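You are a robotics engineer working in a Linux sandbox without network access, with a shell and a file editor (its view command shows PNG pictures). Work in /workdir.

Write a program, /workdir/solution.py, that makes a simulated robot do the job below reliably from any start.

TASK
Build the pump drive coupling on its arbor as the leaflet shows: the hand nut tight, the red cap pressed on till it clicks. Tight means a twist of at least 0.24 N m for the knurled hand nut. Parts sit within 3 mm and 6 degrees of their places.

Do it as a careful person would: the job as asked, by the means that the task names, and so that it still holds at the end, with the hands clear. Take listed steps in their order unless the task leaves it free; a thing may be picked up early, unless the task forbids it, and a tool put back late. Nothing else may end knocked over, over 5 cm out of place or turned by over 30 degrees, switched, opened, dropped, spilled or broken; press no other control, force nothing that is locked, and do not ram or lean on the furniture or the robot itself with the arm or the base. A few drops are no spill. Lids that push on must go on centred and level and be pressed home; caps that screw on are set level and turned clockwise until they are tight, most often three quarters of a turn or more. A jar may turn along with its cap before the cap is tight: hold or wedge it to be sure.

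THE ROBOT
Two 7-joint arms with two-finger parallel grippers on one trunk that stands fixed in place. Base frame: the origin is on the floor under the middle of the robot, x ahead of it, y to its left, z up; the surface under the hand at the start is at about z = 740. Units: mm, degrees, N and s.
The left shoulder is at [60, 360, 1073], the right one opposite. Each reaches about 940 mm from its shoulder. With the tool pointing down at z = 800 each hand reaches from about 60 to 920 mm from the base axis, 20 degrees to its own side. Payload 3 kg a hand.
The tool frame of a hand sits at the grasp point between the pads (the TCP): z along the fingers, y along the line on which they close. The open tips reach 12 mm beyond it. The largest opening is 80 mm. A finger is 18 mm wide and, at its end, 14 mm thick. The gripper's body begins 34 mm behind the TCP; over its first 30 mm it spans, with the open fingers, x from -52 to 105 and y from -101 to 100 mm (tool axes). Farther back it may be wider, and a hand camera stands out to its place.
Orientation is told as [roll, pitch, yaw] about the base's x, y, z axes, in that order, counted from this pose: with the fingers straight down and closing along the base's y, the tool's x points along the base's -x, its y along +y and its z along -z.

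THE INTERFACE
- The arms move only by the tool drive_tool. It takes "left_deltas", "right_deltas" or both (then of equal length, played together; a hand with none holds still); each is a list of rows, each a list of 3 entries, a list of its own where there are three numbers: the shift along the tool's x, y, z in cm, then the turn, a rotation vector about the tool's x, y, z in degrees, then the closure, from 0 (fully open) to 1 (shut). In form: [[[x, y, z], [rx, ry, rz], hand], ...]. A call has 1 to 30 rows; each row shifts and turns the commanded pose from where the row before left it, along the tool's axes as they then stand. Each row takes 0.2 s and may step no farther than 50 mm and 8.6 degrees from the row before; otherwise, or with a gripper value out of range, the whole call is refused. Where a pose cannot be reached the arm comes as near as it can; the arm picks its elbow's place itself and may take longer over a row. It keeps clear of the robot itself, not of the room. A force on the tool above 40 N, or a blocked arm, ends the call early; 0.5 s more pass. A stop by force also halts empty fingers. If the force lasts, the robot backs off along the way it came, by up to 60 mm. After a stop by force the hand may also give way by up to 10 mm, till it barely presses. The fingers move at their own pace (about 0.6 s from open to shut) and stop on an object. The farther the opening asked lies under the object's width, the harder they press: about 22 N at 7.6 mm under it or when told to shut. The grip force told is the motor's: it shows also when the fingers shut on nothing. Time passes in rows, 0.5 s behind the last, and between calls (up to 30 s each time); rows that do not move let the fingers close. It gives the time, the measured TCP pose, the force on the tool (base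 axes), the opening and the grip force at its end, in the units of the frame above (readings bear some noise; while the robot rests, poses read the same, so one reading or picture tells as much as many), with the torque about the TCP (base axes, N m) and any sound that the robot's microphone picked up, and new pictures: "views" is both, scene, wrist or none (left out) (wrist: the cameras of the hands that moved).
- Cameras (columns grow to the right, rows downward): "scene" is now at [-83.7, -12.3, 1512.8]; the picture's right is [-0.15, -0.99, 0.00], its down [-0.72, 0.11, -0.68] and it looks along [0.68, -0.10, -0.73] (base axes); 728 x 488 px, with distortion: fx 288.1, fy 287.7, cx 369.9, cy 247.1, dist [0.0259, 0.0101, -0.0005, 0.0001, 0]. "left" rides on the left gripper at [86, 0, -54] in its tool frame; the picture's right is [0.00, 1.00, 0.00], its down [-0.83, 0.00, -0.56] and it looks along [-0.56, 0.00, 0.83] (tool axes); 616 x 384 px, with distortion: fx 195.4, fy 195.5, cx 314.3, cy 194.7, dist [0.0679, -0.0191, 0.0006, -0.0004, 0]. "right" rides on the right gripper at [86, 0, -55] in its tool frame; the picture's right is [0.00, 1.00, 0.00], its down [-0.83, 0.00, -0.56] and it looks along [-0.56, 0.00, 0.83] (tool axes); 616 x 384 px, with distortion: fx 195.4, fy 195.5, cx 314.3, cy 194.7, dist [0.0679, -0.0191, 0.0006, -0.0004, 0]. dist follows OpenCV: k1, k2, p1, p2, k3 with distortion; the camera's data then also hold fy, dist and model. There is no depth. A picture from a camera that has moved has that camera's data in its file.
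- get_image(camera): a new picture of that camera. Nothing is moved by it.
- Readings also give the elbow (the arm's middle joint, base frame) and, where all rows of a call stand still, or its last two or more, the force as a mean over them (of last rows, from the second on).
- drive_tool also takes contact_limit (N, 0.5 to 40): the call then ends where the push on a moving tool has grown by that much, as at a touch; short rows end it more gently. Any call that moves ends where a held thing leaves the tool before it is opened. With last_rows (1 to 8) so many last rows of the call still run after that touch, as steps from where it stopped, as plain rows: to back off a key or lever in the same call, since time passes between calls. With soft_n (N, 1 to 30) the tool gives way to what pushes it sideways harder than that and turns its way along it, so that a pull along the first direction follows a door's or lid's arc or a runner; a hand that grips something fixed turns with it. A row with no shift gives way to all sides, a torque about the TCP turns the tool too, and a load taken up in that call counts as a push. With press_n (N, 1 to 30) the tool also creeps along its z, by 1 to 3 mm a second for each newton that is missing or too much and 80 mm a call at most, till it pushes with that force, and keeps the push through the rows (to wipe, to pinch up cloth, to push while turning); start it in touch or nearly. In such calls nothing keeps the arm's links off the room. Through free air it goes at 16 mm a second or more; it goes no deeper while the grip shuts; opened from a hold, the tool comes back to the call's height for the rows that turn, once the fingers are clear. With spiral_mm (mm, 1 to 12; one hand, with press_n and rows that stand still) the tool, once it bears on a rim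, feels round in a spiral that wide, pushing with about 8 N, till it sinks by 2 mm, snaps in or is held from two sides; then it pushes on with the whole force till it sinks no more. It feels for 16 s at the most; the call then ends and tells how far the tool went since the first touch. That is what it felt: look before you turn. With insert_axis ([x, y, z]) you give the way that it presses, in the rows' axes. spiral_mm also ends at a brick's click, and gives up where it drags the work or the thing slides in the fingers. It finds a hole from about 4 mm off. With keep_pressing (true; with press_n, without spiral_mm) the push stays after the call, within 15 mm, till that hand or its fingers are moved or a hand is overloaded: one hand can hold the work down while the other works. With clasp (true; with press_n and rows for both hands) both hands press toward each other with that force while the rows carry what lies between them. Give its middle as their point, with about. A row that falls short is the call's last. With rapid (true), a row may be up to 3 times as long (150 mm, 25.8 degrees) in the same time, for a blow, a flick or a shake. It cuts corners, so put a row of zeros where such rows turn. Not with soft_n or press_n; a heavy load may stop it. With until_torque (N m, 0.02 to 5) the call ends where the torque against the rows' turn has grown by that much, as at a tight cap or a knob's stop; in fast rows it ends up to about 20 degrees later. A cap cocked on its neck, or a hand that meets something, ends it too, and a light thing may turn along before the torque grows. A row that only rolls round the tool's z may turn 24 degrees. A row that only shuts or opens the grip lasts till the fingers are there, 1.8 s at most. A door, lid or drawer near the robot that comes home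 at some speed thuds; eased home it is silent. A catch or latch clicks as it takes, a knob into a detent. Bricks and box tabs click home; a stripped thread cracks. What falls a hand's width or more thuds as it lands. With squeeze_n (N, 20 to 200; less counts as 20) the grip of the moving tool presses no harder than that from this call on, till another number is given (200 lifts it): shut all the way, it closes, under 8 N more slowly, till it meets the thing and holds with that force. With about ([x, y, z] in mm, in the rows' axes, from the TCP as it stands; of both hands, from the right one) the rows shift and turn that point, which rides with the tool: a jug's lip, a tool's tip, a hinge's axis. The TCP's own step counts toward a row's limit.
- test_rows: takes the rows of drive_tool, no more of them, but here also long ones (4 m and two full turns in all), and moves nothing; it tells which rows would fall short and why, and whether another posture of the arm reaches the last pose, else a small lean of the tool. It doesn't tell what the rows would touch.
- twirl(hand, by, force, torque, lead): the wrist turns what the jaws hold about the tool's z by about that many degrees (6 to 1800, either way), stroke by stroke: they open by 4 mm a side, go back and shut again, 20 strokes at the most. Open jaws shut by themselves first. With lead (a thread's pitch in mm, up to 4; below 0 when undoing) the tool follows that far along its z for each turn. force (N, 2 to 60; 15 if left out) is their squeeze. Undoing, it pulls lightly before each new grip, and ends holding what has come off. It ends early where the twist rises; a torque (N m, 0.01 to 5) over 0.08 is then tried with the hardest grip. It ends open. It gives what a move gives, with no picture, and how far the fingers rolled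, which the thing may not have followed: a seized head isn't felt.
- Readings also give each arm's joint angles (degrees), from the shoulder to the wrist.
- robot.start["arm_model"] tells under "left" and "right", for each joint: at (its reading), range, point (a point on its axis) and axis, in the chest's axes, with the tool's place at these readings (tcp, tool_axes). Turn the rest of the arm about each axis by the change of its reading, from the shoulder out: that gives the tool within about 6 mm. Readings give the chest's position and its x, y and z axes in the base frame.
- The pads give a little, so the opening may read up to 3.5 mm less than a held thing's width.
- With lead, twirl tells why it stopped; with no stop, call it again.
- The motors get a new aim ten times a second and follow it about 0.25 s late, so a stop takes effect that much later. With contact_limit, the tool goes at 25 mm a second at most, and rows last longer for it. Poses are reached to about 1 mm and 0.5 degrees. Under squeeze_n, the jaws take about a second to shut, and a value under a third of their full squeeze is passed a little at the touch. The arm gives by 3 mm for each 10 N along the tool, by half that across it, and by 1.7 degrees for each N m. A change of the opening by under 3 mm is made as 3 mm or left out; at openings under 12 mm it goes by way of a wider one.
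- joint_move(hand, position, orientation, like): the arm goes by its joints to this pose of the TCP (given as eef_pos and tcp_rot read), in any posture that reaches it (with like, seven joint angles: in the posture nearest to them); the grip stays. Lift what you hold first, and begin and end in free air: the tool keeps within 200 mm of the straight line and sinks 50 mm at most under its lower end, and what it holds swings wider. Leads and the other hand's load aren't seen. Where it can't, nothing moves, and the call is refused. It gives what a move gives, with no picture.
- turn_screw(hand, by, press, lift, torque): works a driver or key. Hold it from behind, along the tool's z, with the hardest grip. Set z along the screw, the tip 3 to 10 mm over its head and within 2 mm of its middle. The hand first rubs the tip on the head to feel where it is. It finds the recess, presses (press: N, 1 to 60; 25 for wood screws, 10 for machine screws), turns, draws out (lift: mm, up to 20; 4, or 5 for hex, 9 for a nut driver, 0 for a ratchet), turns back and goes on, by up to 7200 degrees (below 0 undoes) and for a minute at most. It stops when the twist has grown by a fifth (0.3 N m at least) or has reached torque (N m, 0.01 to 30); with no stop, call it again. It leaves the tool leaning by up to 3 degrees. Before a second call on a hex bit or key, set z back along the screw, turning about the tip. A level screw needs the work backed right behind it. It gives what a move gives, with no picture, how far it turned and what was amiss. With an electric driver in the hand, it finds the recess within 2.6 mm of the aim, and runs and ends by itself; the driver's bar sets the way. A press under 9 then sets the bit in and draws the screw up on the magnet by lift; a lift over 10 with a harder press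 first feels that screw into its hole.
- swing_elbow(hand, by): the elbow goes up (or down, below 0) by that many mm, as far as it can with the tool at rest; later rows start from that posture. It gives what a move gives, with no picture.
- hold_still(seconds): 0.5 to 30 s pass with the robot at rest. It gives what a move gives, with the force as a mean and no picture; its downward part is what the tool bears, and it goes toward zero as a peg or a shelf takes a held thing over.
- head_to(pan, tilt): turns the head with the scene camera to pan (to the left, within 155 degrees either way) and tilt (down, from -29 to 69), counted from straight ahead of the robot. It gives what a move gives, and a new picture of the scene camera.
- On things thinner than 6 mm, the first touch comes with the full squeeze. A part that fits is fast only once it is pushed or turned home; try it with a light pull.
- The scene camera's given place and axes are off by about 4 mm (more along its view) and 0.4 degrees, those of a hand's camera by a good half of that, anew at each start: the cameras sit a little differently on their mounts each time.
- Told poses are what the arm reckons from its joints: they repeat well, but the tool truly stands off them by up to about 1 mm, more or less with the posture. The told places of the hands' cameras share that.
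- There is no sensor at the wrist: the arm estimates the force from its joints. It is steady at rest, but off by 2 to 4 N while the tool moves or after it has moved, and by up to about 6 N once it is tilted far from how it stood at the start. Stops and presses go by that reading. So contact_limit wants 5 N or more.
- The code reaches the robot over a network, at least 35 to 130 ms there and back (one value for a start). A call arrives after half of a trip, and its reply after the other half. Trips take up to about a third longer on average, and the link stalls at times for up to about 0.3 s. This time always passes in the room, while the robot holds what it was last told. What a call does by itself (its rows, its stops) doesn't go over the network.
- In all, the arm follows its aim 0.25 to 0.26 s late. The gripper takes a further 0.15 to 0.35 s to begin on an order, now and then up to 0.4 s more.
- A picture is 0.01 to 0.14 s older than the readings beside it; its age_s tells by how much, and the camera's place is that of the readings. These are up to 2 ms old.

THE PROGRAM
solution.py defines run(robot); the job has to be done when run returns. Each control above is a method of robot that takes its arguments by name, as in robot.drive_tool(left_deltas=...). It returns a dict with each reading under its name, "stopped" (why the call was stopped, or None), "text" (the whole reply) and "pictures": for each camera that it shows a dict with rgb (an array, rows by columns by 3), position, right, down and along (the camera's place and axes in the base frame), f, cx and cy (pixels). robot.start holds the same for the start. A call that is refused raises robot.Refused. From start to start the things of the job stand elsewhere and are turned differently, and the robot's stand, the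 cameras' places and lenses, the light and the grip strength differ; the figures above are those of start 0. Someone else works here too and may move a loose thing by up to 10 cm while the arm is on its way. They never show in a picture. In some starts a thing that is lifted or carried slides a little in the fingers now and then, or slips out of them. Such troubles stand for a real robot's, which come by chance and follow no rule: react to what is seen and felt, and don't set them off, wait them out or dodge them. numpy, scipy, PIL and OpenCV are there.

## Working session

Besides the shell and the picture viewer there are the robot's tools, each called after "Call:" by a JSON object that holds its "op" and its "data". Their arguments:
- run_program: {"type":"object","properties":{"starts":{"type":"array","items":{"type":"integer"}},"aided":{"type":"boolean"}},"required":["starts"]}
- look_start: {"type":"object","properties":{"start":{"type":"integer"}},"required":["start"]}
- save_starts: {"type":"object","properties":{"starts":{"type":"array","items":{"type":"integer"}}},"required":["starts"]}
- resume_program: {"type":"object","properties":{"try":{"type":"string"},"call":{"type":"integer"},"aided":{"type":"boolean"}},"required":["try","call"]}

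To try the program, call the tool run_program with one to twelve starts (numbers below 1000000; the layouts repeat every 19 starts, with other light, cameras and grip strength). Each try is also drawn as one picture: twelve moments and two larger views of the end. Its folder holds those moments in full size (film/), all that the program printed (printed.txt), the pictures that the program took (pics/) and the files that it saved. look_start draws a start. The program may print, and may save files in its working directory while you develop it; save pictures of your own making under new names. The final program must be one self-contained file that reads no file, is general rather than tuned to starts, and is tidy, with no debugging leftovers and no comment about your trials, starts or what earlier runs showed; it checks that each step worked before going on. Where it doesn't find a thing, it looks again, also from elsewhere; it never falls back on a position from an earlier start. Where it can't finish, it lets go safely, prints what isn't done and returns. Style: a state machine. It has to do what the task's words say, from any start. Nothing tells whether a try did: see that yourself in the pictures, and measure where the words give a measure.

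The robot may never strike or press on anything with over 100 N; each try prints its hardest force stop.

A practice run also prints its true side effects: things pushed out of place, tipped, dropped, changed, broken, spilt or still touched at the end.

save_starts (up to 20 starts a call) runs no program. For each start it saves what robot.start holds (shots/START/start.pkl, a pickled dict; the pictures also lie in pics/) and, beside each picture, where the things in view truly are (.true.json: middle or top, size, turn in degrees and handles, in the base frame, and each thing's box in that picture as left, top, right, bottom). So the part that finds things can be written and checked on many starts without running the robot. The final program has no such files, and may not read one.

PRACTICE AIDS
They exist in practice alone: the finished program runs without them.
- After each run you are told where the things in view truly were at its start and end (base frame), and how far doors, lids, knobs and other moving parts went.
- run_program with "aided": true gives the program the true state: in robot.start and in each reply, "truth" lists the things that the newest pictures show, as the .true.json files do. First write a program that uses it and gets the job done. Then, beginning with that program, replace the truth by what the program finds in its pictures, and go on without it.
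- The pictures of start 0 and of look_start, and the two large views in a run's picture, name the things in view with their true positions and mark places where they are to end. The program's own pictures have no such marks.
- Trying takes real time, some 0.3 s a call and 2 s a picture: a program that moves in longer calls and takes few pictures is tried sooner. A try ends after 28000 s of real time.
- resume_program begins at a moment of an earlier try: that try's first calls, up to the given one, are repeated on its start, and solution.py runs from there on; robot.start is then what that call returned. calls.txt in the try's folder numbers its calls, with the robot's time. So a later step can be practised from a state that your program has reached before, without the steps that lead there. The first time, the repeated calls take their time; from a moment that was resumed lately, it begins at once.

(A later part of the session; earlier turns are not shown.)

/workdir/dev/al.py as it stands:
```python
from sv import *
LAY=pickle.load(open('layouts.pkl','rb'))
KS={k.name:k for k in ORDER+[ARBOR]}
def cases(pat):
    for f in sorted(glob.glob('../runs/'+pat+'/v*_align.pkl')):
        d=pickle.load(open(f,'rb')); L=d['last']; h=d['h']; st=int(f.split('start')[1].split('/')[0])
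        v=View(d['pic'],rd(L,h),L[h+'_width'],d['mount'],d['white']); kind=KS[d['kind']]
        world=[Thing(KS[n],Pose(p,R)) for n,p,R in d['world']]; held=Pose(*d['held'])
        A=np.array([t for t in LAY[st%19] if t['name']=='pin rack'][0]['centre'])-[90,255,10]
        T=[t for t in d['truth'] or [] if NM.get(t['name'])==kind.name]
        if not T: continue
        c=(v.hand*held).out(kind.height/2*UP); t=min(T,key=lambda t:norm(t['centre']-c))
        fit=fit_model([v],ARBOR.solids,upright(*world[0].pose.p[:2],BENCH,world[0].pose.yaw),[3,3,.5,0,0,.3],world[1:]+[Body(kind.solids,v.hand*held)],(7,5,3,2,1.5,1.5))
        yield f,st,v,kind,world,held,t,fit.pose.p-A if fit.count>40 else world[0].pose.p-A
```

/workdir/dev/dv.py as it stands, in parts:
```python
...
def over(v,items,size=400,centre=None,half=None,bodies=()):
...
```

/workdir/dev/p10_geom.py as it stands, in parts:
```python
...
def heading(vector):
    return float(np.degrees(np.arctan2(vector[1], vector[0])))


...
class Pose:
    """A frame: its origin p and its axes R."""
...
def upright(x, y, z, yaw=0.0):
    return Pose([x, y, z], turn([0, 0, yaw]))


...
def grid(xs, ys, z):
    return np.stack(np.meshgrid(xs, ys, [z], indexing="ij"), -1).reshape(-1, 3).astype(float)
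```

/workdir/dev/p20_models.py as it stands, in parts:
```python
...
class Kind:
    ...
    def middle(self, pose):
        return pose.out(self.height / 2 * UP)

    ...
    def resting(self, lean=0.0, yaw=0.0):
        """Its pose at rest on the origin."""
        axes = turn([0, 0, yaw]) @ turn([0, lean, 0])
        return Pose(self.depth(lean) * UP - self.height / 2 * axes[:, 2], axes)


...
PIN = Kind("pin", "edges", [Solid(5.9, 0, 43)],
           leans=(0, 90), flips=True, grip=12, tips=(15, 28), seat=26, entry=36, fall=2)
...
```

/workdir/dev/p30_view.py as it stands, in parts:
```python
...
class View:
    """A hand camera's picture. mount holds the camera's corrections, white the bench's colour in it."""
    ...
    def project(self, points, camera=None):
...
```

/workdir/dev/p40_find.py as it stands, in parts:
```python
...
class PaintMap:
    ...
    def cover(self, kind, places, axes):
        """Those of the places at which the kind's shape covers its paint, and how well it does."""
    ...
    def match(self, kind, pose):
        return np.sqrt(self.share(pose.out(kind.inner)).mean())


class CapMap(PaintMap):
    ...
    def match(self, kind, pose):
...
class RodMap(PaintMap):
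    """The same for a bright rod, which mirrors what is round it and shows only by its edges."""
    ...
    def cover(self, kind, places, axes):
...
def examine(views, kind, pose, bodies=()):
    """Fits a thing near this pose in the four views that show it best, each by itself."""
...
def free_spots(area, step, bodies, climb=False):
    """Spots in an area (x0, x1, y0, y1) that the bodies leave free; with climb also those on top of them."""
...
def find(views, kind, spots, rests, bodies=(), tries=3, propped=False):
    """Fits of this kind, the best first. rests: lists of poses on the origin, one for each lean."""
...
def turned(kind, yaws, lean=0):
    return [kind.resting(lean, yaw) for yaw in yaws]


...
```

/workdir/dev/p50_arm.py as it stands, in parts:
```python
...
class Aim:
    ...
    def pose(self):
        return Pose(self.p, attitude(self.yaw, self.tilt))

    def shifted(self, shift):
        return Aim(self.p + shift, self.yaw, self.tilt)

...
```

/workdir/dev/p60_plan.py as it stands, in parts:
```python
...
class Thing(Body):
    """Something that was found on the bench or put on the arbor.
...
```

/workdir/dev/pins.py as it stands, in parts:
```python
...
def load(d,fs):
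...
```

View /tmp/a.png

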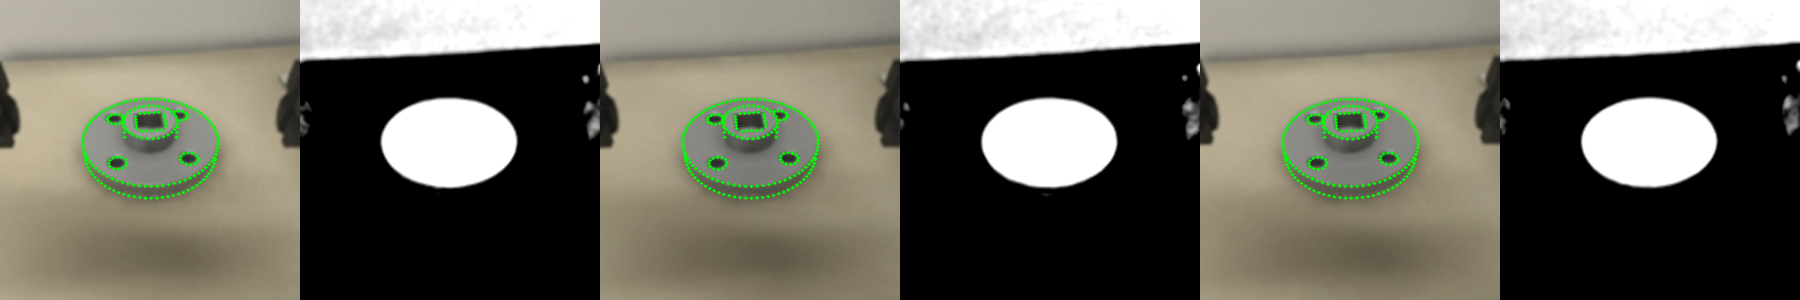

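```bash
cd /workdir/dev; cat > r91.py <<'E'
from se import *
d='../runs/041_start91'
fs=sorted(glob.glob(d+'/v*.pkl'))
als={}
for f in fs:
    if f.endswith('align.pkl'): W=pickle.load(open(f,'rb')); als[W['h']]=W
def V(f):
    D=pickle.load(open(f,'rb')); h=D['h']
    return View(D['pic'],rd(D['last'],h),D['last'][h+'_width'],als[h]['mount'],als[h]['white'])
world=[Thing(KS[n],Pose(p,R),margin=1) for n,p,R in W['world']]
world=world[:3]+[Thing(PIN,upright(x,y,766),margin=1) for x,y in ((661,-141),(661,-89),(608,-141))]
S=[f for f in fs if f.endswith('st.pkl')]
st=[V(f) for f in S[:4]]
if __name__=='__main__':
    print([os.path.basename(f) for f in S])
    best=max((examine(st,PIN,PIN.resting(90,y).shifted([640,-73,776]),world) for y in range(0,180,10)),key=lambda f:f.merit)
    true=best.pose; print(PIN.middle(true),heading(true.R[:,2]),best.support,best.count,RodMap(st,'edges',world).match(PIN,true),RodMap(st,'edges',world).cover(PIN,true.p+grid([-2,0,2],[-2,0,2],0),true.R)[1].max())
    ims=[];ims2=[]
    for v in st:
        fit=examine([v],PIN,true,world); print(v.eye,fit.support,fit.count,RodMap([v],'edges',world).match(PIN,true))
        ims.append(over(v,[(PIN.solids,true)],300,v.project(PIN.middle(true)),45,world))
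    cv2.imwrite('/tmp/a.png',np.hstack(ims)[...,::-1])
    for fit in find(st,PIN,free_spots((610,670,-103,-43),3,world,True),[turned(PIN,[0]),turned(PIN,range(0,180,10),90)],world,6,True): print(PIN.middle(fit.pose),fit.pose.R[:,2],fit.support,fit.count)
E
python3 r91.py
```

```text
['v201_r_st.pkl', 'v204_r_st.pkl', 'v207_r_st.pkl', 'v210_r_st.pkl', 'v262_r_st.pkl', 'v265_r_st.pkl', 'v268_r_st.pkl', 'v271_r_st.pkl', 'v549_r_st.pkl', 'v552_r_st.pkl', 'v555_r_st.pkl', 'v558_r_st.pkl']
[640.48 -72.63 781.89] 114.34076668555983 0.7508735184011788 141 0.4313995880358218 0.32941987641074655
[576.52  49.57 915.66] 0.7406182289123535 42 0.0
[ 512.84 -131.88  915.16] 0.6581159234046936 35 0.09229411162182825
[ 695.58 -195.37  914.96] 0.9913883209228516 28 0.0
[759.27 -14.12 914.96] 0.7210014462471008 35 1.0
[645.36 -69.07 781.84] [-0.64  0.77  0.  ] 0.4122235519983984 141
```

View /tmp/a.png

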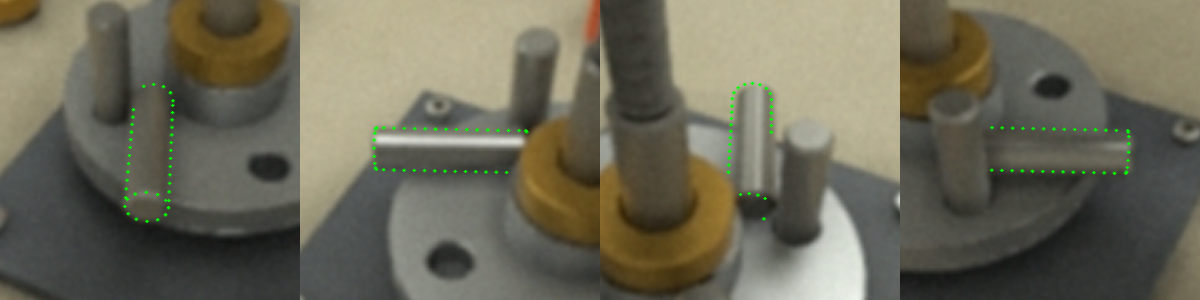

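```bash
cd /workdir; ls; ls dev; cat mk.sh; wc -l dev/p*.py; cat dev/p40_find.py
```

```text
__pycache__
dev
dev_018
dev_old
mk.sh
pics
runs
shots
solution.py
start0
summ.py
summ2.py
al.py
an.sh
c1.py
c2.py
c3.py
cs.py
dbg.py
dims.py
dv.py
e1.py
e2.py
e3.py
e4.py
ed.py
ev.py
ev2.py
fs.py
fs2.py
g1.py
g2.py
geo.py
i1.py
k1.py
k2.py
layouts.pkl
lib0.py
meas0.py
mont.py
mounts.pkl
mounts2.pkl
p00_head.py
p10_geom.py
p20_models.py
p30_view.py
p40_find.py
p50_arm.py
p60_plan.py
p70_job.py
pins.py
r91.py
r94.py
rep.py
rod.py
rod2.py
se.py
se2.py
se3.py
st.py
sv.py
t1.py
t10.py
t11.py
t12.py
t13.py
t14.py
t2.py
t3.py
t5.py
t6.py
t7.py
t8.py
t9.py
tl.py
truth.py
v1.py
v2.py
v3.py
w1.py
x1.py
x2.py
x3.py
x3b.py
x4.py
x5.py
x6.py
x7.py
x8.py
x9.py
xlib.py
y1.py
#!/bin/sh
# ./mk.sh        development build;  ./mk.sh final   clean build;  ./mk.sh xN   experiment
cd /workdir
case "$1" in
final) cat dev/p[0-9][0-9]_*.py | grep -v '# DBG' > solution.py;;
"") cat dev/p[0-9][0-9]_*.py dev/dbg.py > solution.py;;
*) cat dev/p[0-9][0-9]_*.py dev/dbg.py dev/$1.py > solution.py;;
esac
python3 -m py_compile solution.py
   12 dev/p00_head.py
  233 dev/p10_geom.py
   97 dev/p20_models.py
  186 dev/p30_view.py
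  262 dev/p40_find.py
  210 dev/p50_arm.py
  247 dev/p60_plan.py
  699 dev/p70_job.py
   37 dev/pins.py
 1983 total
# ---------------------------------------------------------------- finding things

class PaintMap:
    """Tells for points in space how much of a paint the views show there."""

    def __init__(self, views, paint, bodies=()):
        self.views, self.bodies = views, bodies
        self.layers = [np.dstack([view.paint(paint), view.depths(bodies)]).astype(np.float32) for view in views]

    def share(self, points):
        total, weights = np.zeros(len(points)), 0.02
        for view, layer in zip(self.views, self.layers):
            paint, depth = view.sample(layer, view.project(points)).T
            distance = np.linalg.norm(points - view.eye, axis=1)
            weight = (distance < depth + 4) * (300 / np.maximum(distance, 300)) ** 2
            total, weights = total + weight * paint, weights + weight
        return total / weights

    def cover(self, kind, places, axes):
        """Those of the places at which the kind's shape covers its paint, and how well it does."""
        total = np.zeros(len(places))
        for done, point in enumerate(kind.inner @ axes.T, 1):
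            total += self.share(places + point)
            keep = total > 0.3 * done - 0.6 * (done > 2) - 0.2 * (kind.period > 0)
            places, total = places[keep], total[keep]
            if not len(places):
                return places, total
        spill = np.mean([self.share(places + point) for point in kind.outer @ axes.T], axis=0)
        return places, total / len(kind.inner) - 0.7 * spill

    def match(self, kind, pose):
        return np.sqrt(self.share(pose.out(kind.inner)).mean())


class CapMap(PaintMap):
    """The same for the cap, whose dark mouth tells from close by which way round it is."""

    def match(self, kind, pose):
        middle, body, wrong = kind.middle(pose), pose.out(kind.solids[0].skin(2, -1.5)), 0
        for view in self.views:
            way = view.eye - middle
            if norm(way) < 240 and view.sees(middle[None], self.bodies)[0]:
                facing = -pose.R[:, 2] @ way / norm(way)
                dark = view.sample(view.paint("dark red"), view.project(body)).max() > 0.5
                wrong += facing < 0.05 if dark else facing > 0.45
        return super().match(kind, pose) * 0.65 ** wrong


class RodMap(PaintMap):
    """The same for a bright rod, which mirrors what is round it and shows only by its edges."""

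    def __init__(self, views, paint, bodies=()):
        super().__init__(views, paint, bodies)
        self.slopes = []
        for view, layer in zip(views, self.layers):
            strange = np.ones(layer.shape[:2], np.float32)
            for body in bodies:
                if body.half.max() < 200:
                    columns, rows = np.round(view.edge_points(body.shape, body.pose)[1]).astype(int).T
                    strange[rows, columns] = 0
            self.slopes.append(view.slopes * cv2.erode(strange, np.ones((5, 5)))[..., None])

    def cover(self, kind, places, axes):
        axis, total = kind.height * axes[:, 2], np.zeros((len(places), 2))
        busy = self.share(places + axis / 2) > 0.5
        for view, layer, slopes in zip(self.views, self.layers, self.slopes):
            seen = np.flatnonzero(busy & view.inside(view.project(places + axis / 2)))
            if len(seen):
                total[seen] += self.edges(view, layer, slopes, places[seen], axis, kind.radius)
        return places, total[:, 0] / (total[:, 1] + 0.25)

    @staticmethod
    def edges(view, layer, slopes, feet, axis, radius):
        """How plain the sides and ends of rods are in one view, times that view's weight, and the weight."""
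        def plainness(pixels, x, y):
            xx, xy, yy = np.moveaxis(view.sample(slopes, pixels), -1, 0)
            across = np.clip(xx * x * x + 2 * xy * x * y + yy * y * y, 0, xx + yy)
            return ramp(np.sqrt(across) - np.sqrt(xx + yy - across), 0.01, 0.1)

        ray = feet + axis / 2 - view.eye
        distance, side = np.linalg.norm(ray, axis=1), np.cross(axis, ray)
        weight = np.linalg.norm(side, axis=1) / (distance * norm(axis)) * (250 / np.maximum(distance, 250)) ** 2
        side *= radius / (np.linalg.norm(side, axis=1, keepdims=True) + 1e-9)
        sides = 1.0
        for line in (feet - side, feet + side):
            start, way = view.project(line), view.project(line + axis) - view.project(line)
            pixels = start + np.array([0.15, 0.4, 0.65, 0.9])[:, None, None] * way
            x, y = way.T / (np.linalg.norm(way, axis=1) + 1e-9)
            sides = sides * plainness(pixels, -y, x).mean(0)
            weight = weight * (distance < view.sample(layer, pixels)[..., 1] + 10).mean(0)
        far = np.cross(side, axis / norm(axis)) * np.sign(ray @ axis)[:, None]
        ends = 0.6 * plainness(view.project(feet + axis + far), x, y) + 0.4 * plainness(view.project(feet - far), x, y)
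        return np.c_[weight * np.cbrt(sides * (ends + 0.05)), weight]

    def match(self, kind, pose):
        near = pose.p + grid([-2, 0, 2], [-2, 0, 2], 0)
        return float(ramp(self.cover(kind, near, pose.R)[1].max(), 0.2, 0.5))


def likely_places(paint_map, kind, spots, rests, count):
    """The poses, out of all rests at all spots, that suit the kind best."""
    found = []
    for rest in rests:
        places, scores = paint_map.cover(kind, spots + rest.p, rest.R)
        found += [(scores[k], Pose(places[k], rest.R)) for k in np.argsort(-scores)[:1000] if scores[k] > 0.15]
    best = []
    for _, pose in sorted(found, key=lambda two: -two[0]):
        if all(norm(kind.middle(pose) - kind.middle(other)) > max(10, 0.6 * kind.radius) for other in best):
            best.append(pose)
            if len(best) == count:
                break
    return best


def lean_of(pose):
    """The angle of a thing's axis, to the nearest right angle."""
    return 90 * int(round(np.degrees(np.arccos(np.clip(pose.R[2, 2], -1, 1))) / 90))


def spun(kind, pose, angle):
    """A thing's pose, turned on the bench about its middle."""
    return upright(*kind.middle(pose), angle) * pose.shifted(-kind.middle(pose))


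def fit_at_rest(views, kind, pose, bodies=(), shift=5.0, **options):
    """Fits a thing that can only shift and turn on what it rests on."""
    slack = [shift, shift, 0.3, 0, 0, 6.0 * (kind.period > 0 or lean_of(pose) == 90)]
    return fit_model(views, kind.solids, pose, slack, bodies, frame=Pose(kind.middle(pose)), **options)


def examine(views, kind, pose, bodies=()):
    """Fits a thing near this pose in the four views that show it best, each by itself."""
    counts = [len(np.unique(view.edge_points(kind.solids[:1 + 9 * (kind.period > 0)], pose, bodies)[1] // 4, axis=0))
              for view in views]
    chosen = [views[k] for k in np.argsort(counts)[::-1][:4] if counts[k] >= max(7, 0.55 * max(counts))]
    if not chosen:
        return Fit(pose)
    if kind.period:
        nudges = [[0, 0, 0, 0, 0, yaw] for yaw in range(-40, 50, 10)] if kind.period == 90 else \
                 [[x, y, 0, 0, 0, 0] for x in (-8, 0, 8) for y in (-42, -8, 0, 8, 42)]
        trials = [fit_at_rest(chosen[:1], kind, pose.nudged(nudge), bodies) for nudge in nudges]
        pose = max(trials, key=lambda fit: fit.support).pose
    fits = [fit_at_rest([view], kind, pose, bodies) for view in chosen]
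    weights = np.array([fit.support ** 2 * fit.count + 1e-6 for fit in fits])
    changes = [np.r_[pose.into(fit.pose.p), rotvec(pose.R.T @ fit.pose.R)] for fit in fits]
    return Fit(pose.nudged(np.average(changes, axis=0, weights=weights)),
               np.average([fit.support for fit in fits], weights=[fit.count + 1 for fit in fits]),
               sum(fit.count for fit in fits))


def fit_propped(views, kind, pose, bodies):
    """Fits a thing near this pose that leans on one of the bodies."""
    floor = kind.middle(pose)[2] - kind.depth(lean_of(pose))

    def grounded(near, axes):
        middle = np.r_[kind.middle(near)[:2], floor + kind.depth(np.degrees(np.arccos(axes[2, 2].clip(-1, 1))))]
        return Pose(middle - kind.height / 2 * axes[:, 2], axes)

    starts = [grounded(pose, turn(angle * flat(bearing)) @ pose.R)
              for bearing in range(0, 360, 60) for angle in (12, 28)]
    fits = [fit_model(views, kind.solids, start, [4, 4, 4, 8, 8, 8], bodies, (7, 5, 4, 3, 2, 1.5),
                      Pose(kind.middle(start))) for start in starts]
    best = max(fits, key=lambda fit: fit.count * (fit.support - 0.2)).pose
    fit = examine(views, kind, grounded(best, best.R), bodies)
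    skin = fit.pose.out(kind.solids[0].skin(3))
    touches = any(body.distance(skin).min() < 3 for body in bodies)
    return Fit(fit.pose, 0.9 * fit.support * touches, fit.count)


def free_spots(area, step, bodies, climb=False):
    """Spots in an area (x0, x1, y0, y1) that the bodies leave free; with climb also those on top of them."""
    spots = grid(np.arange(area[0], area[1], step), np.arange(area[2], area[3], step), BENCH)
    for body, solid in [(body, solid) for body in bodies for solid in body.solids if climb and not lean_of(body.pose)]:
        tops = body.pose.into(spots) * [1, 1, 0] + solid.z1 * UP
        under = solid.distance(tops) <= 0
        spots[under, 2] = np.maximum(spots[under, 2], body.pose.p[2] + solid.z1)
    for body in bodies:
        spots = spots[body.distance(spots + 6 * UP) > 2 + body.margin]
    return spots


def find(views, kind, spots, rests, bodies=(), tries=3, propped=False):
    """Fits of this kind, the best first. rests: lists of poses on the origin, one for each lean."""
    paint_map = {PIN: RodMap, CAP: CapMap}.get(kind, PaintMap)(views, kind.paint, bodies)
    poses = [pose for alike in rests for pose in likely_places(paint_map, kind, spots, alike, tries)]
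    yaws = range(36, 360, 36) if kind is CAP else [] if kind.flips else [180]
    poses += [spun(kind, pose, yaw) for pose in poses if lean_of(pose) == 90 for yaw in yaws]
    fits = [examine(views, kind, pose, bodies) for pose in poses]
    if propped and max((fit.support for fit in fits), default=1) < 0.7:
        fits += [fit_propped(views, kind, fit.pose, bodies) for fit in sorted(fits, key=lambda fit: -fit.support)[:3]]
    for fit in fits:
        covered = hidden(kind.middle(fit.pose)[None], fit.pose.p + 1000 * UP, bodies, 0)[0]
        fit.support *= 0 if covered else paint_map.match(kind, fit.pose)

    def same(one, other):
        overlap = Body(kind.solids, other).distance(one.out(kind.inner)).min() < 0
        return overlap or lean_of(one) == lean_of(other) and norm(one.p - other.p) < 16

    apart = []
    for fit in sorted(fits, key=lambda fit: -fit.merit):
        if fit.support > 0.2 and not any(same(fit.pose, other.pose) for other in apart):
            apart.append(fit)
    return sorted(apart, key=lambda fit: -fit.support)


def turned(kind, yaws, lean=0):
    return [kind.resting(lean, yaw) for yaw in yaws]


def find_in_hand(view, kind, held, bodies):
    """Fits a held part, which may have slid in the fingers; the fit's pose is in the tool's frame."""
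    frame = upright(*view.hand.p, heading(view.hand.R[:, 1]) - 90)

    def trial(x, z):
        start = (view.hand * held).shifted(frame.R @ [x, 0, z])
        fit = fit_model([view], kind.solids, start, [1.5, 1, 3, 0, 0.5, 0], bodies, (6, 4, 2, 1.5), frame)
        fit.support *= (1 - 0.02 * abs(x) - 0.003 * abs(z)) * min(1, fit.count / 15)
        return fit

    best = max((trial(x, z) for x in (0, -5, 5) for z in range(4, -25, -4)), key=lambda fit: fit.support)
    return Fit(view.hand.inverse() * best.pose, best.support, best.count)


def fits_along_seat(view, kind, home, bodies):
    """Fits of a part at home and at each height at which it may have got stuck."""
    slack = [0.7, 0.7, 2, 0, 0, 2 * (kind.period > 0)]
    return [fit_model([view], kind.solids, home.raised(rise), slack, bodies) for rise in range(0, int(kind.hover), 4)]


def best_of_all_views(views, kind, fits, bodies):
    """Of each view's fits along a seat, the one whose edges and paint all the views together bear out best."""
    paint_map, pooled = PaintMap(views, kind.paint, bodies), []
    for alike in zip(*fits):
        pose, count = max(alike, key=lambda fit: fit.support * fit.count).pose, sum(fit.count for fit in alike)
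        support = sum(fit.support * fit.count for fit in alike) / max(count, 20) * (0.75 if pooled else 1)
        pooled.append(Fit(pose, support * (kind is PIN or ramp(paint_map.match(kind, pose), 0.3, 0.5)), count))
    return max(pooled, key=lambda fit: fit.support)


def fit_stand(views, washer):
    """The pose of the stand under the washer."""
    views = sorted(views, key=lambda view: norm(view.eye - washer.pose.p))[:4]
    fits = [fit_at_rest(views, STAND, upright(*washer.pose.p[:2], BENCH, yaw), [washer], 1.5, reaches=(3, 2, 1.5))
            for yaw in range(0, 180, 10)]
    return max(fits, key=lambda fit: fit.support).pose


def find_walls(views, middle, bodies):
    """The walls behind and beside the bench: where its colour ends, going out from the middle."""
    paint_map = PaintMap(views, "grey", bodies)
    walls = []
    for bearing, width in ((0, 550), (90, 220), (-90, 220)):
        frame = upright(*middle[:2], BENCH, bearing)
        ranges = np.arange(250, 900, 5)
        grey = np.array([np.percentile(paint_map.share(frame.out(grid([far], np.arange(-width, width, 10), 0))), 65)
                         for far in ranges])
        rise = [grey[k:k + 10].mean() - grey[k - 10:k].mean() for k in range(10, len(ranges) - 10)]
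        if max(rise) > 0.3:
            walls.append(Body([Solid((500, 2000), -100, 1500, (500 + ranges[10 + np.argmax(rise)], 0))], frame, 12))
    return walls
```

```bash
cd /workdir; cat dev/r94.py; echo ------; cat dev/r91.py; echo -----; cat dev/ed.py; echo ----; cat dev/an.sh
```

```text
from se import *
d='../runs/041_start94'
fs=sorted(glob.glob(d+'/v*.pkl'))
log=open(d+'/log.txt').read()
M=[np.array([float(x) for x in m.split()]) for m in re.findall(r'calib \[.*?\] \S+ \S+ \[(.*?)\]',log)]
mount={'right':M[0],'left':M[1]} if fs[8].split('_')[-2]=='r' else {'left':M[0],'right':M[1]}
white={}
def V(f):
    D=pickle.load(open(f,'rb')); h=D['h']
    v=View(D['pic'],rd(D['last'],h),D['last'][h+'_width'],mount[h],white.get(h)); white[h]=v.white; return v
first=[V(f) for f in fs[:8]]
arbor=Thing(ARBOR,upright(685,-15,740)); leaf=Thing(LEAFLET,upright(852.1,-77.6,740,1),margin=8)
walls=find_walls(first,arbor.pose.p,[arbor,leaf]); print([(w.pose.yaw,w.solids[0].at[0]-500) for w in walls])
st=[V(f) for f in fs if f.endswith('st.pkl')][:4]; print([os.path.basename(f) for f in fs if f.endswith('st.pkl')][:6])
true=upright(947,262,740,89)
ims=[]
for v in st:
    fit=examine([v],DRIVE_HUB,true,[arbor,leaf]+walls); print(v.eye,fit.pose.p,fit.support,fit.count,PaintMap([v],'grey',[arbor,leaf]+walls).match(DRIVE_HUB,true))
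    ims.append(over(v,[(DRIVE_HUB.solids,true)],300,v.project(true.p),90,[arbor,leaf]+walls))
    g=(v.paint('grey')*255).astype(np.uint8); v.rgb=np.dstack([g,g,g]).astype(np.float32); ims.append(over(v,[],300,v.project(true.p),90))
ims=ims[:6]
cv2.imwrite('/tmp/a.png',np.hstack(ims)[...,::-1])
------
from se import *
d='../runs/041_start91'
fs=sorted(glob.glob(d+'/v*.pkl'))
als={}
for f in fs:
    if f.endswith('align.pkl'): W=pickle.load(open(f,'rb')); als[W['h']]=W
def V(f):
    D=pickle.load(open(f,'rb')); h=D['h']
    return View(D['pic'],rd(D['last'],h),D['last'][h+'_width'],als[h]['mount'],als[h]['white'])
world=[Thing(KS[n],Pose(p,R),margin=1) for n,p,R in W['world']]
world=world[:3]+[Thing(PIN,upright(x,y,766),margin=1) for x,y in ((661,-141),(661,-89),(608,-141))]
S=[f for f in fs if f.endswith('st.pkl')]
st=[V(f) for f in S[:4]]
if __name__=='__main__':
    print([os.path.basename(f) for f in S])
    best=max((examine(st,PIN,PIN.resting(90,y).shifted([640,-73,776]),world) for y in range(0,180,10)),key=lambda f:f.merit)
    true=best.pose; print(PIN.middle(true),heading(true.R[:,2]),best.support,best.count,RodMap(st,'edges',world).match(PIN,true),RodMap(st,'edges',world).cover(PIN,true.p+grid([-2,0,2],[-2,0,2],0),true.R)[1].max())
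    ims=[];ims2=[]
    for v in st:
        fit=examine([v],PIN,true,world); print(v.eye,fit.support,fit.count,RodMap([v],'edges',world).match(PIN,true))
        ims.append(over(v,[(PIN.solids,true)],300,v.project(PIN.middle(true)),45,world))
    cv2.imwrite('/tmp/a.png',np.hstack(ims)[...,::-1])
    for fit in find(st,PIN,free_spots((610,670,-103,-43),3,world,True),[turned(PIN,[0]),turned(PIN,range(0,180,10),90)],world,6,True): print(PIN.middle(fit.pose),fit.pose.R[:,2],fit.support,fit.count)
-----
def sub(f,*pairs):
    f='/workdir/dev/'+f; s=open(f).read()
    for a,b in zip(pairs[::2],pairs[1::2]):
        assert a in s,(f,a)
        s=s.replace(a,b)
    open(f,'w').write(s)
def between(f,a,b,new):
    f='/workdir/dev/'+f; s=open(f).read(); i=s.index(a); j=s.index(b,i)
    open(f,'w').write(s[:i]+new+s[j:])
----
#!/bin/sh
for d in runs/$1; do python3 dev/tl.py $(basename $d) 9000 | grep -v "^#[a-z ]* \(FIND_ARBOR \)\?g([^)]*) \(p([^)]*) \)\?\(sp>[-0-9.]* \)\?insp $" | grep -v "^#None\|^#nut g([^)]*) insp insp nut True [^A-Z]*$" | sed 's/ T(pin \[[^]]*\] 180)//g; s/ T(bush \[[^]]*\] 180)//g' | cut -c1-${2:-500}; grep -q "snap" $d/log.txt || echo NOSNAP; done
```

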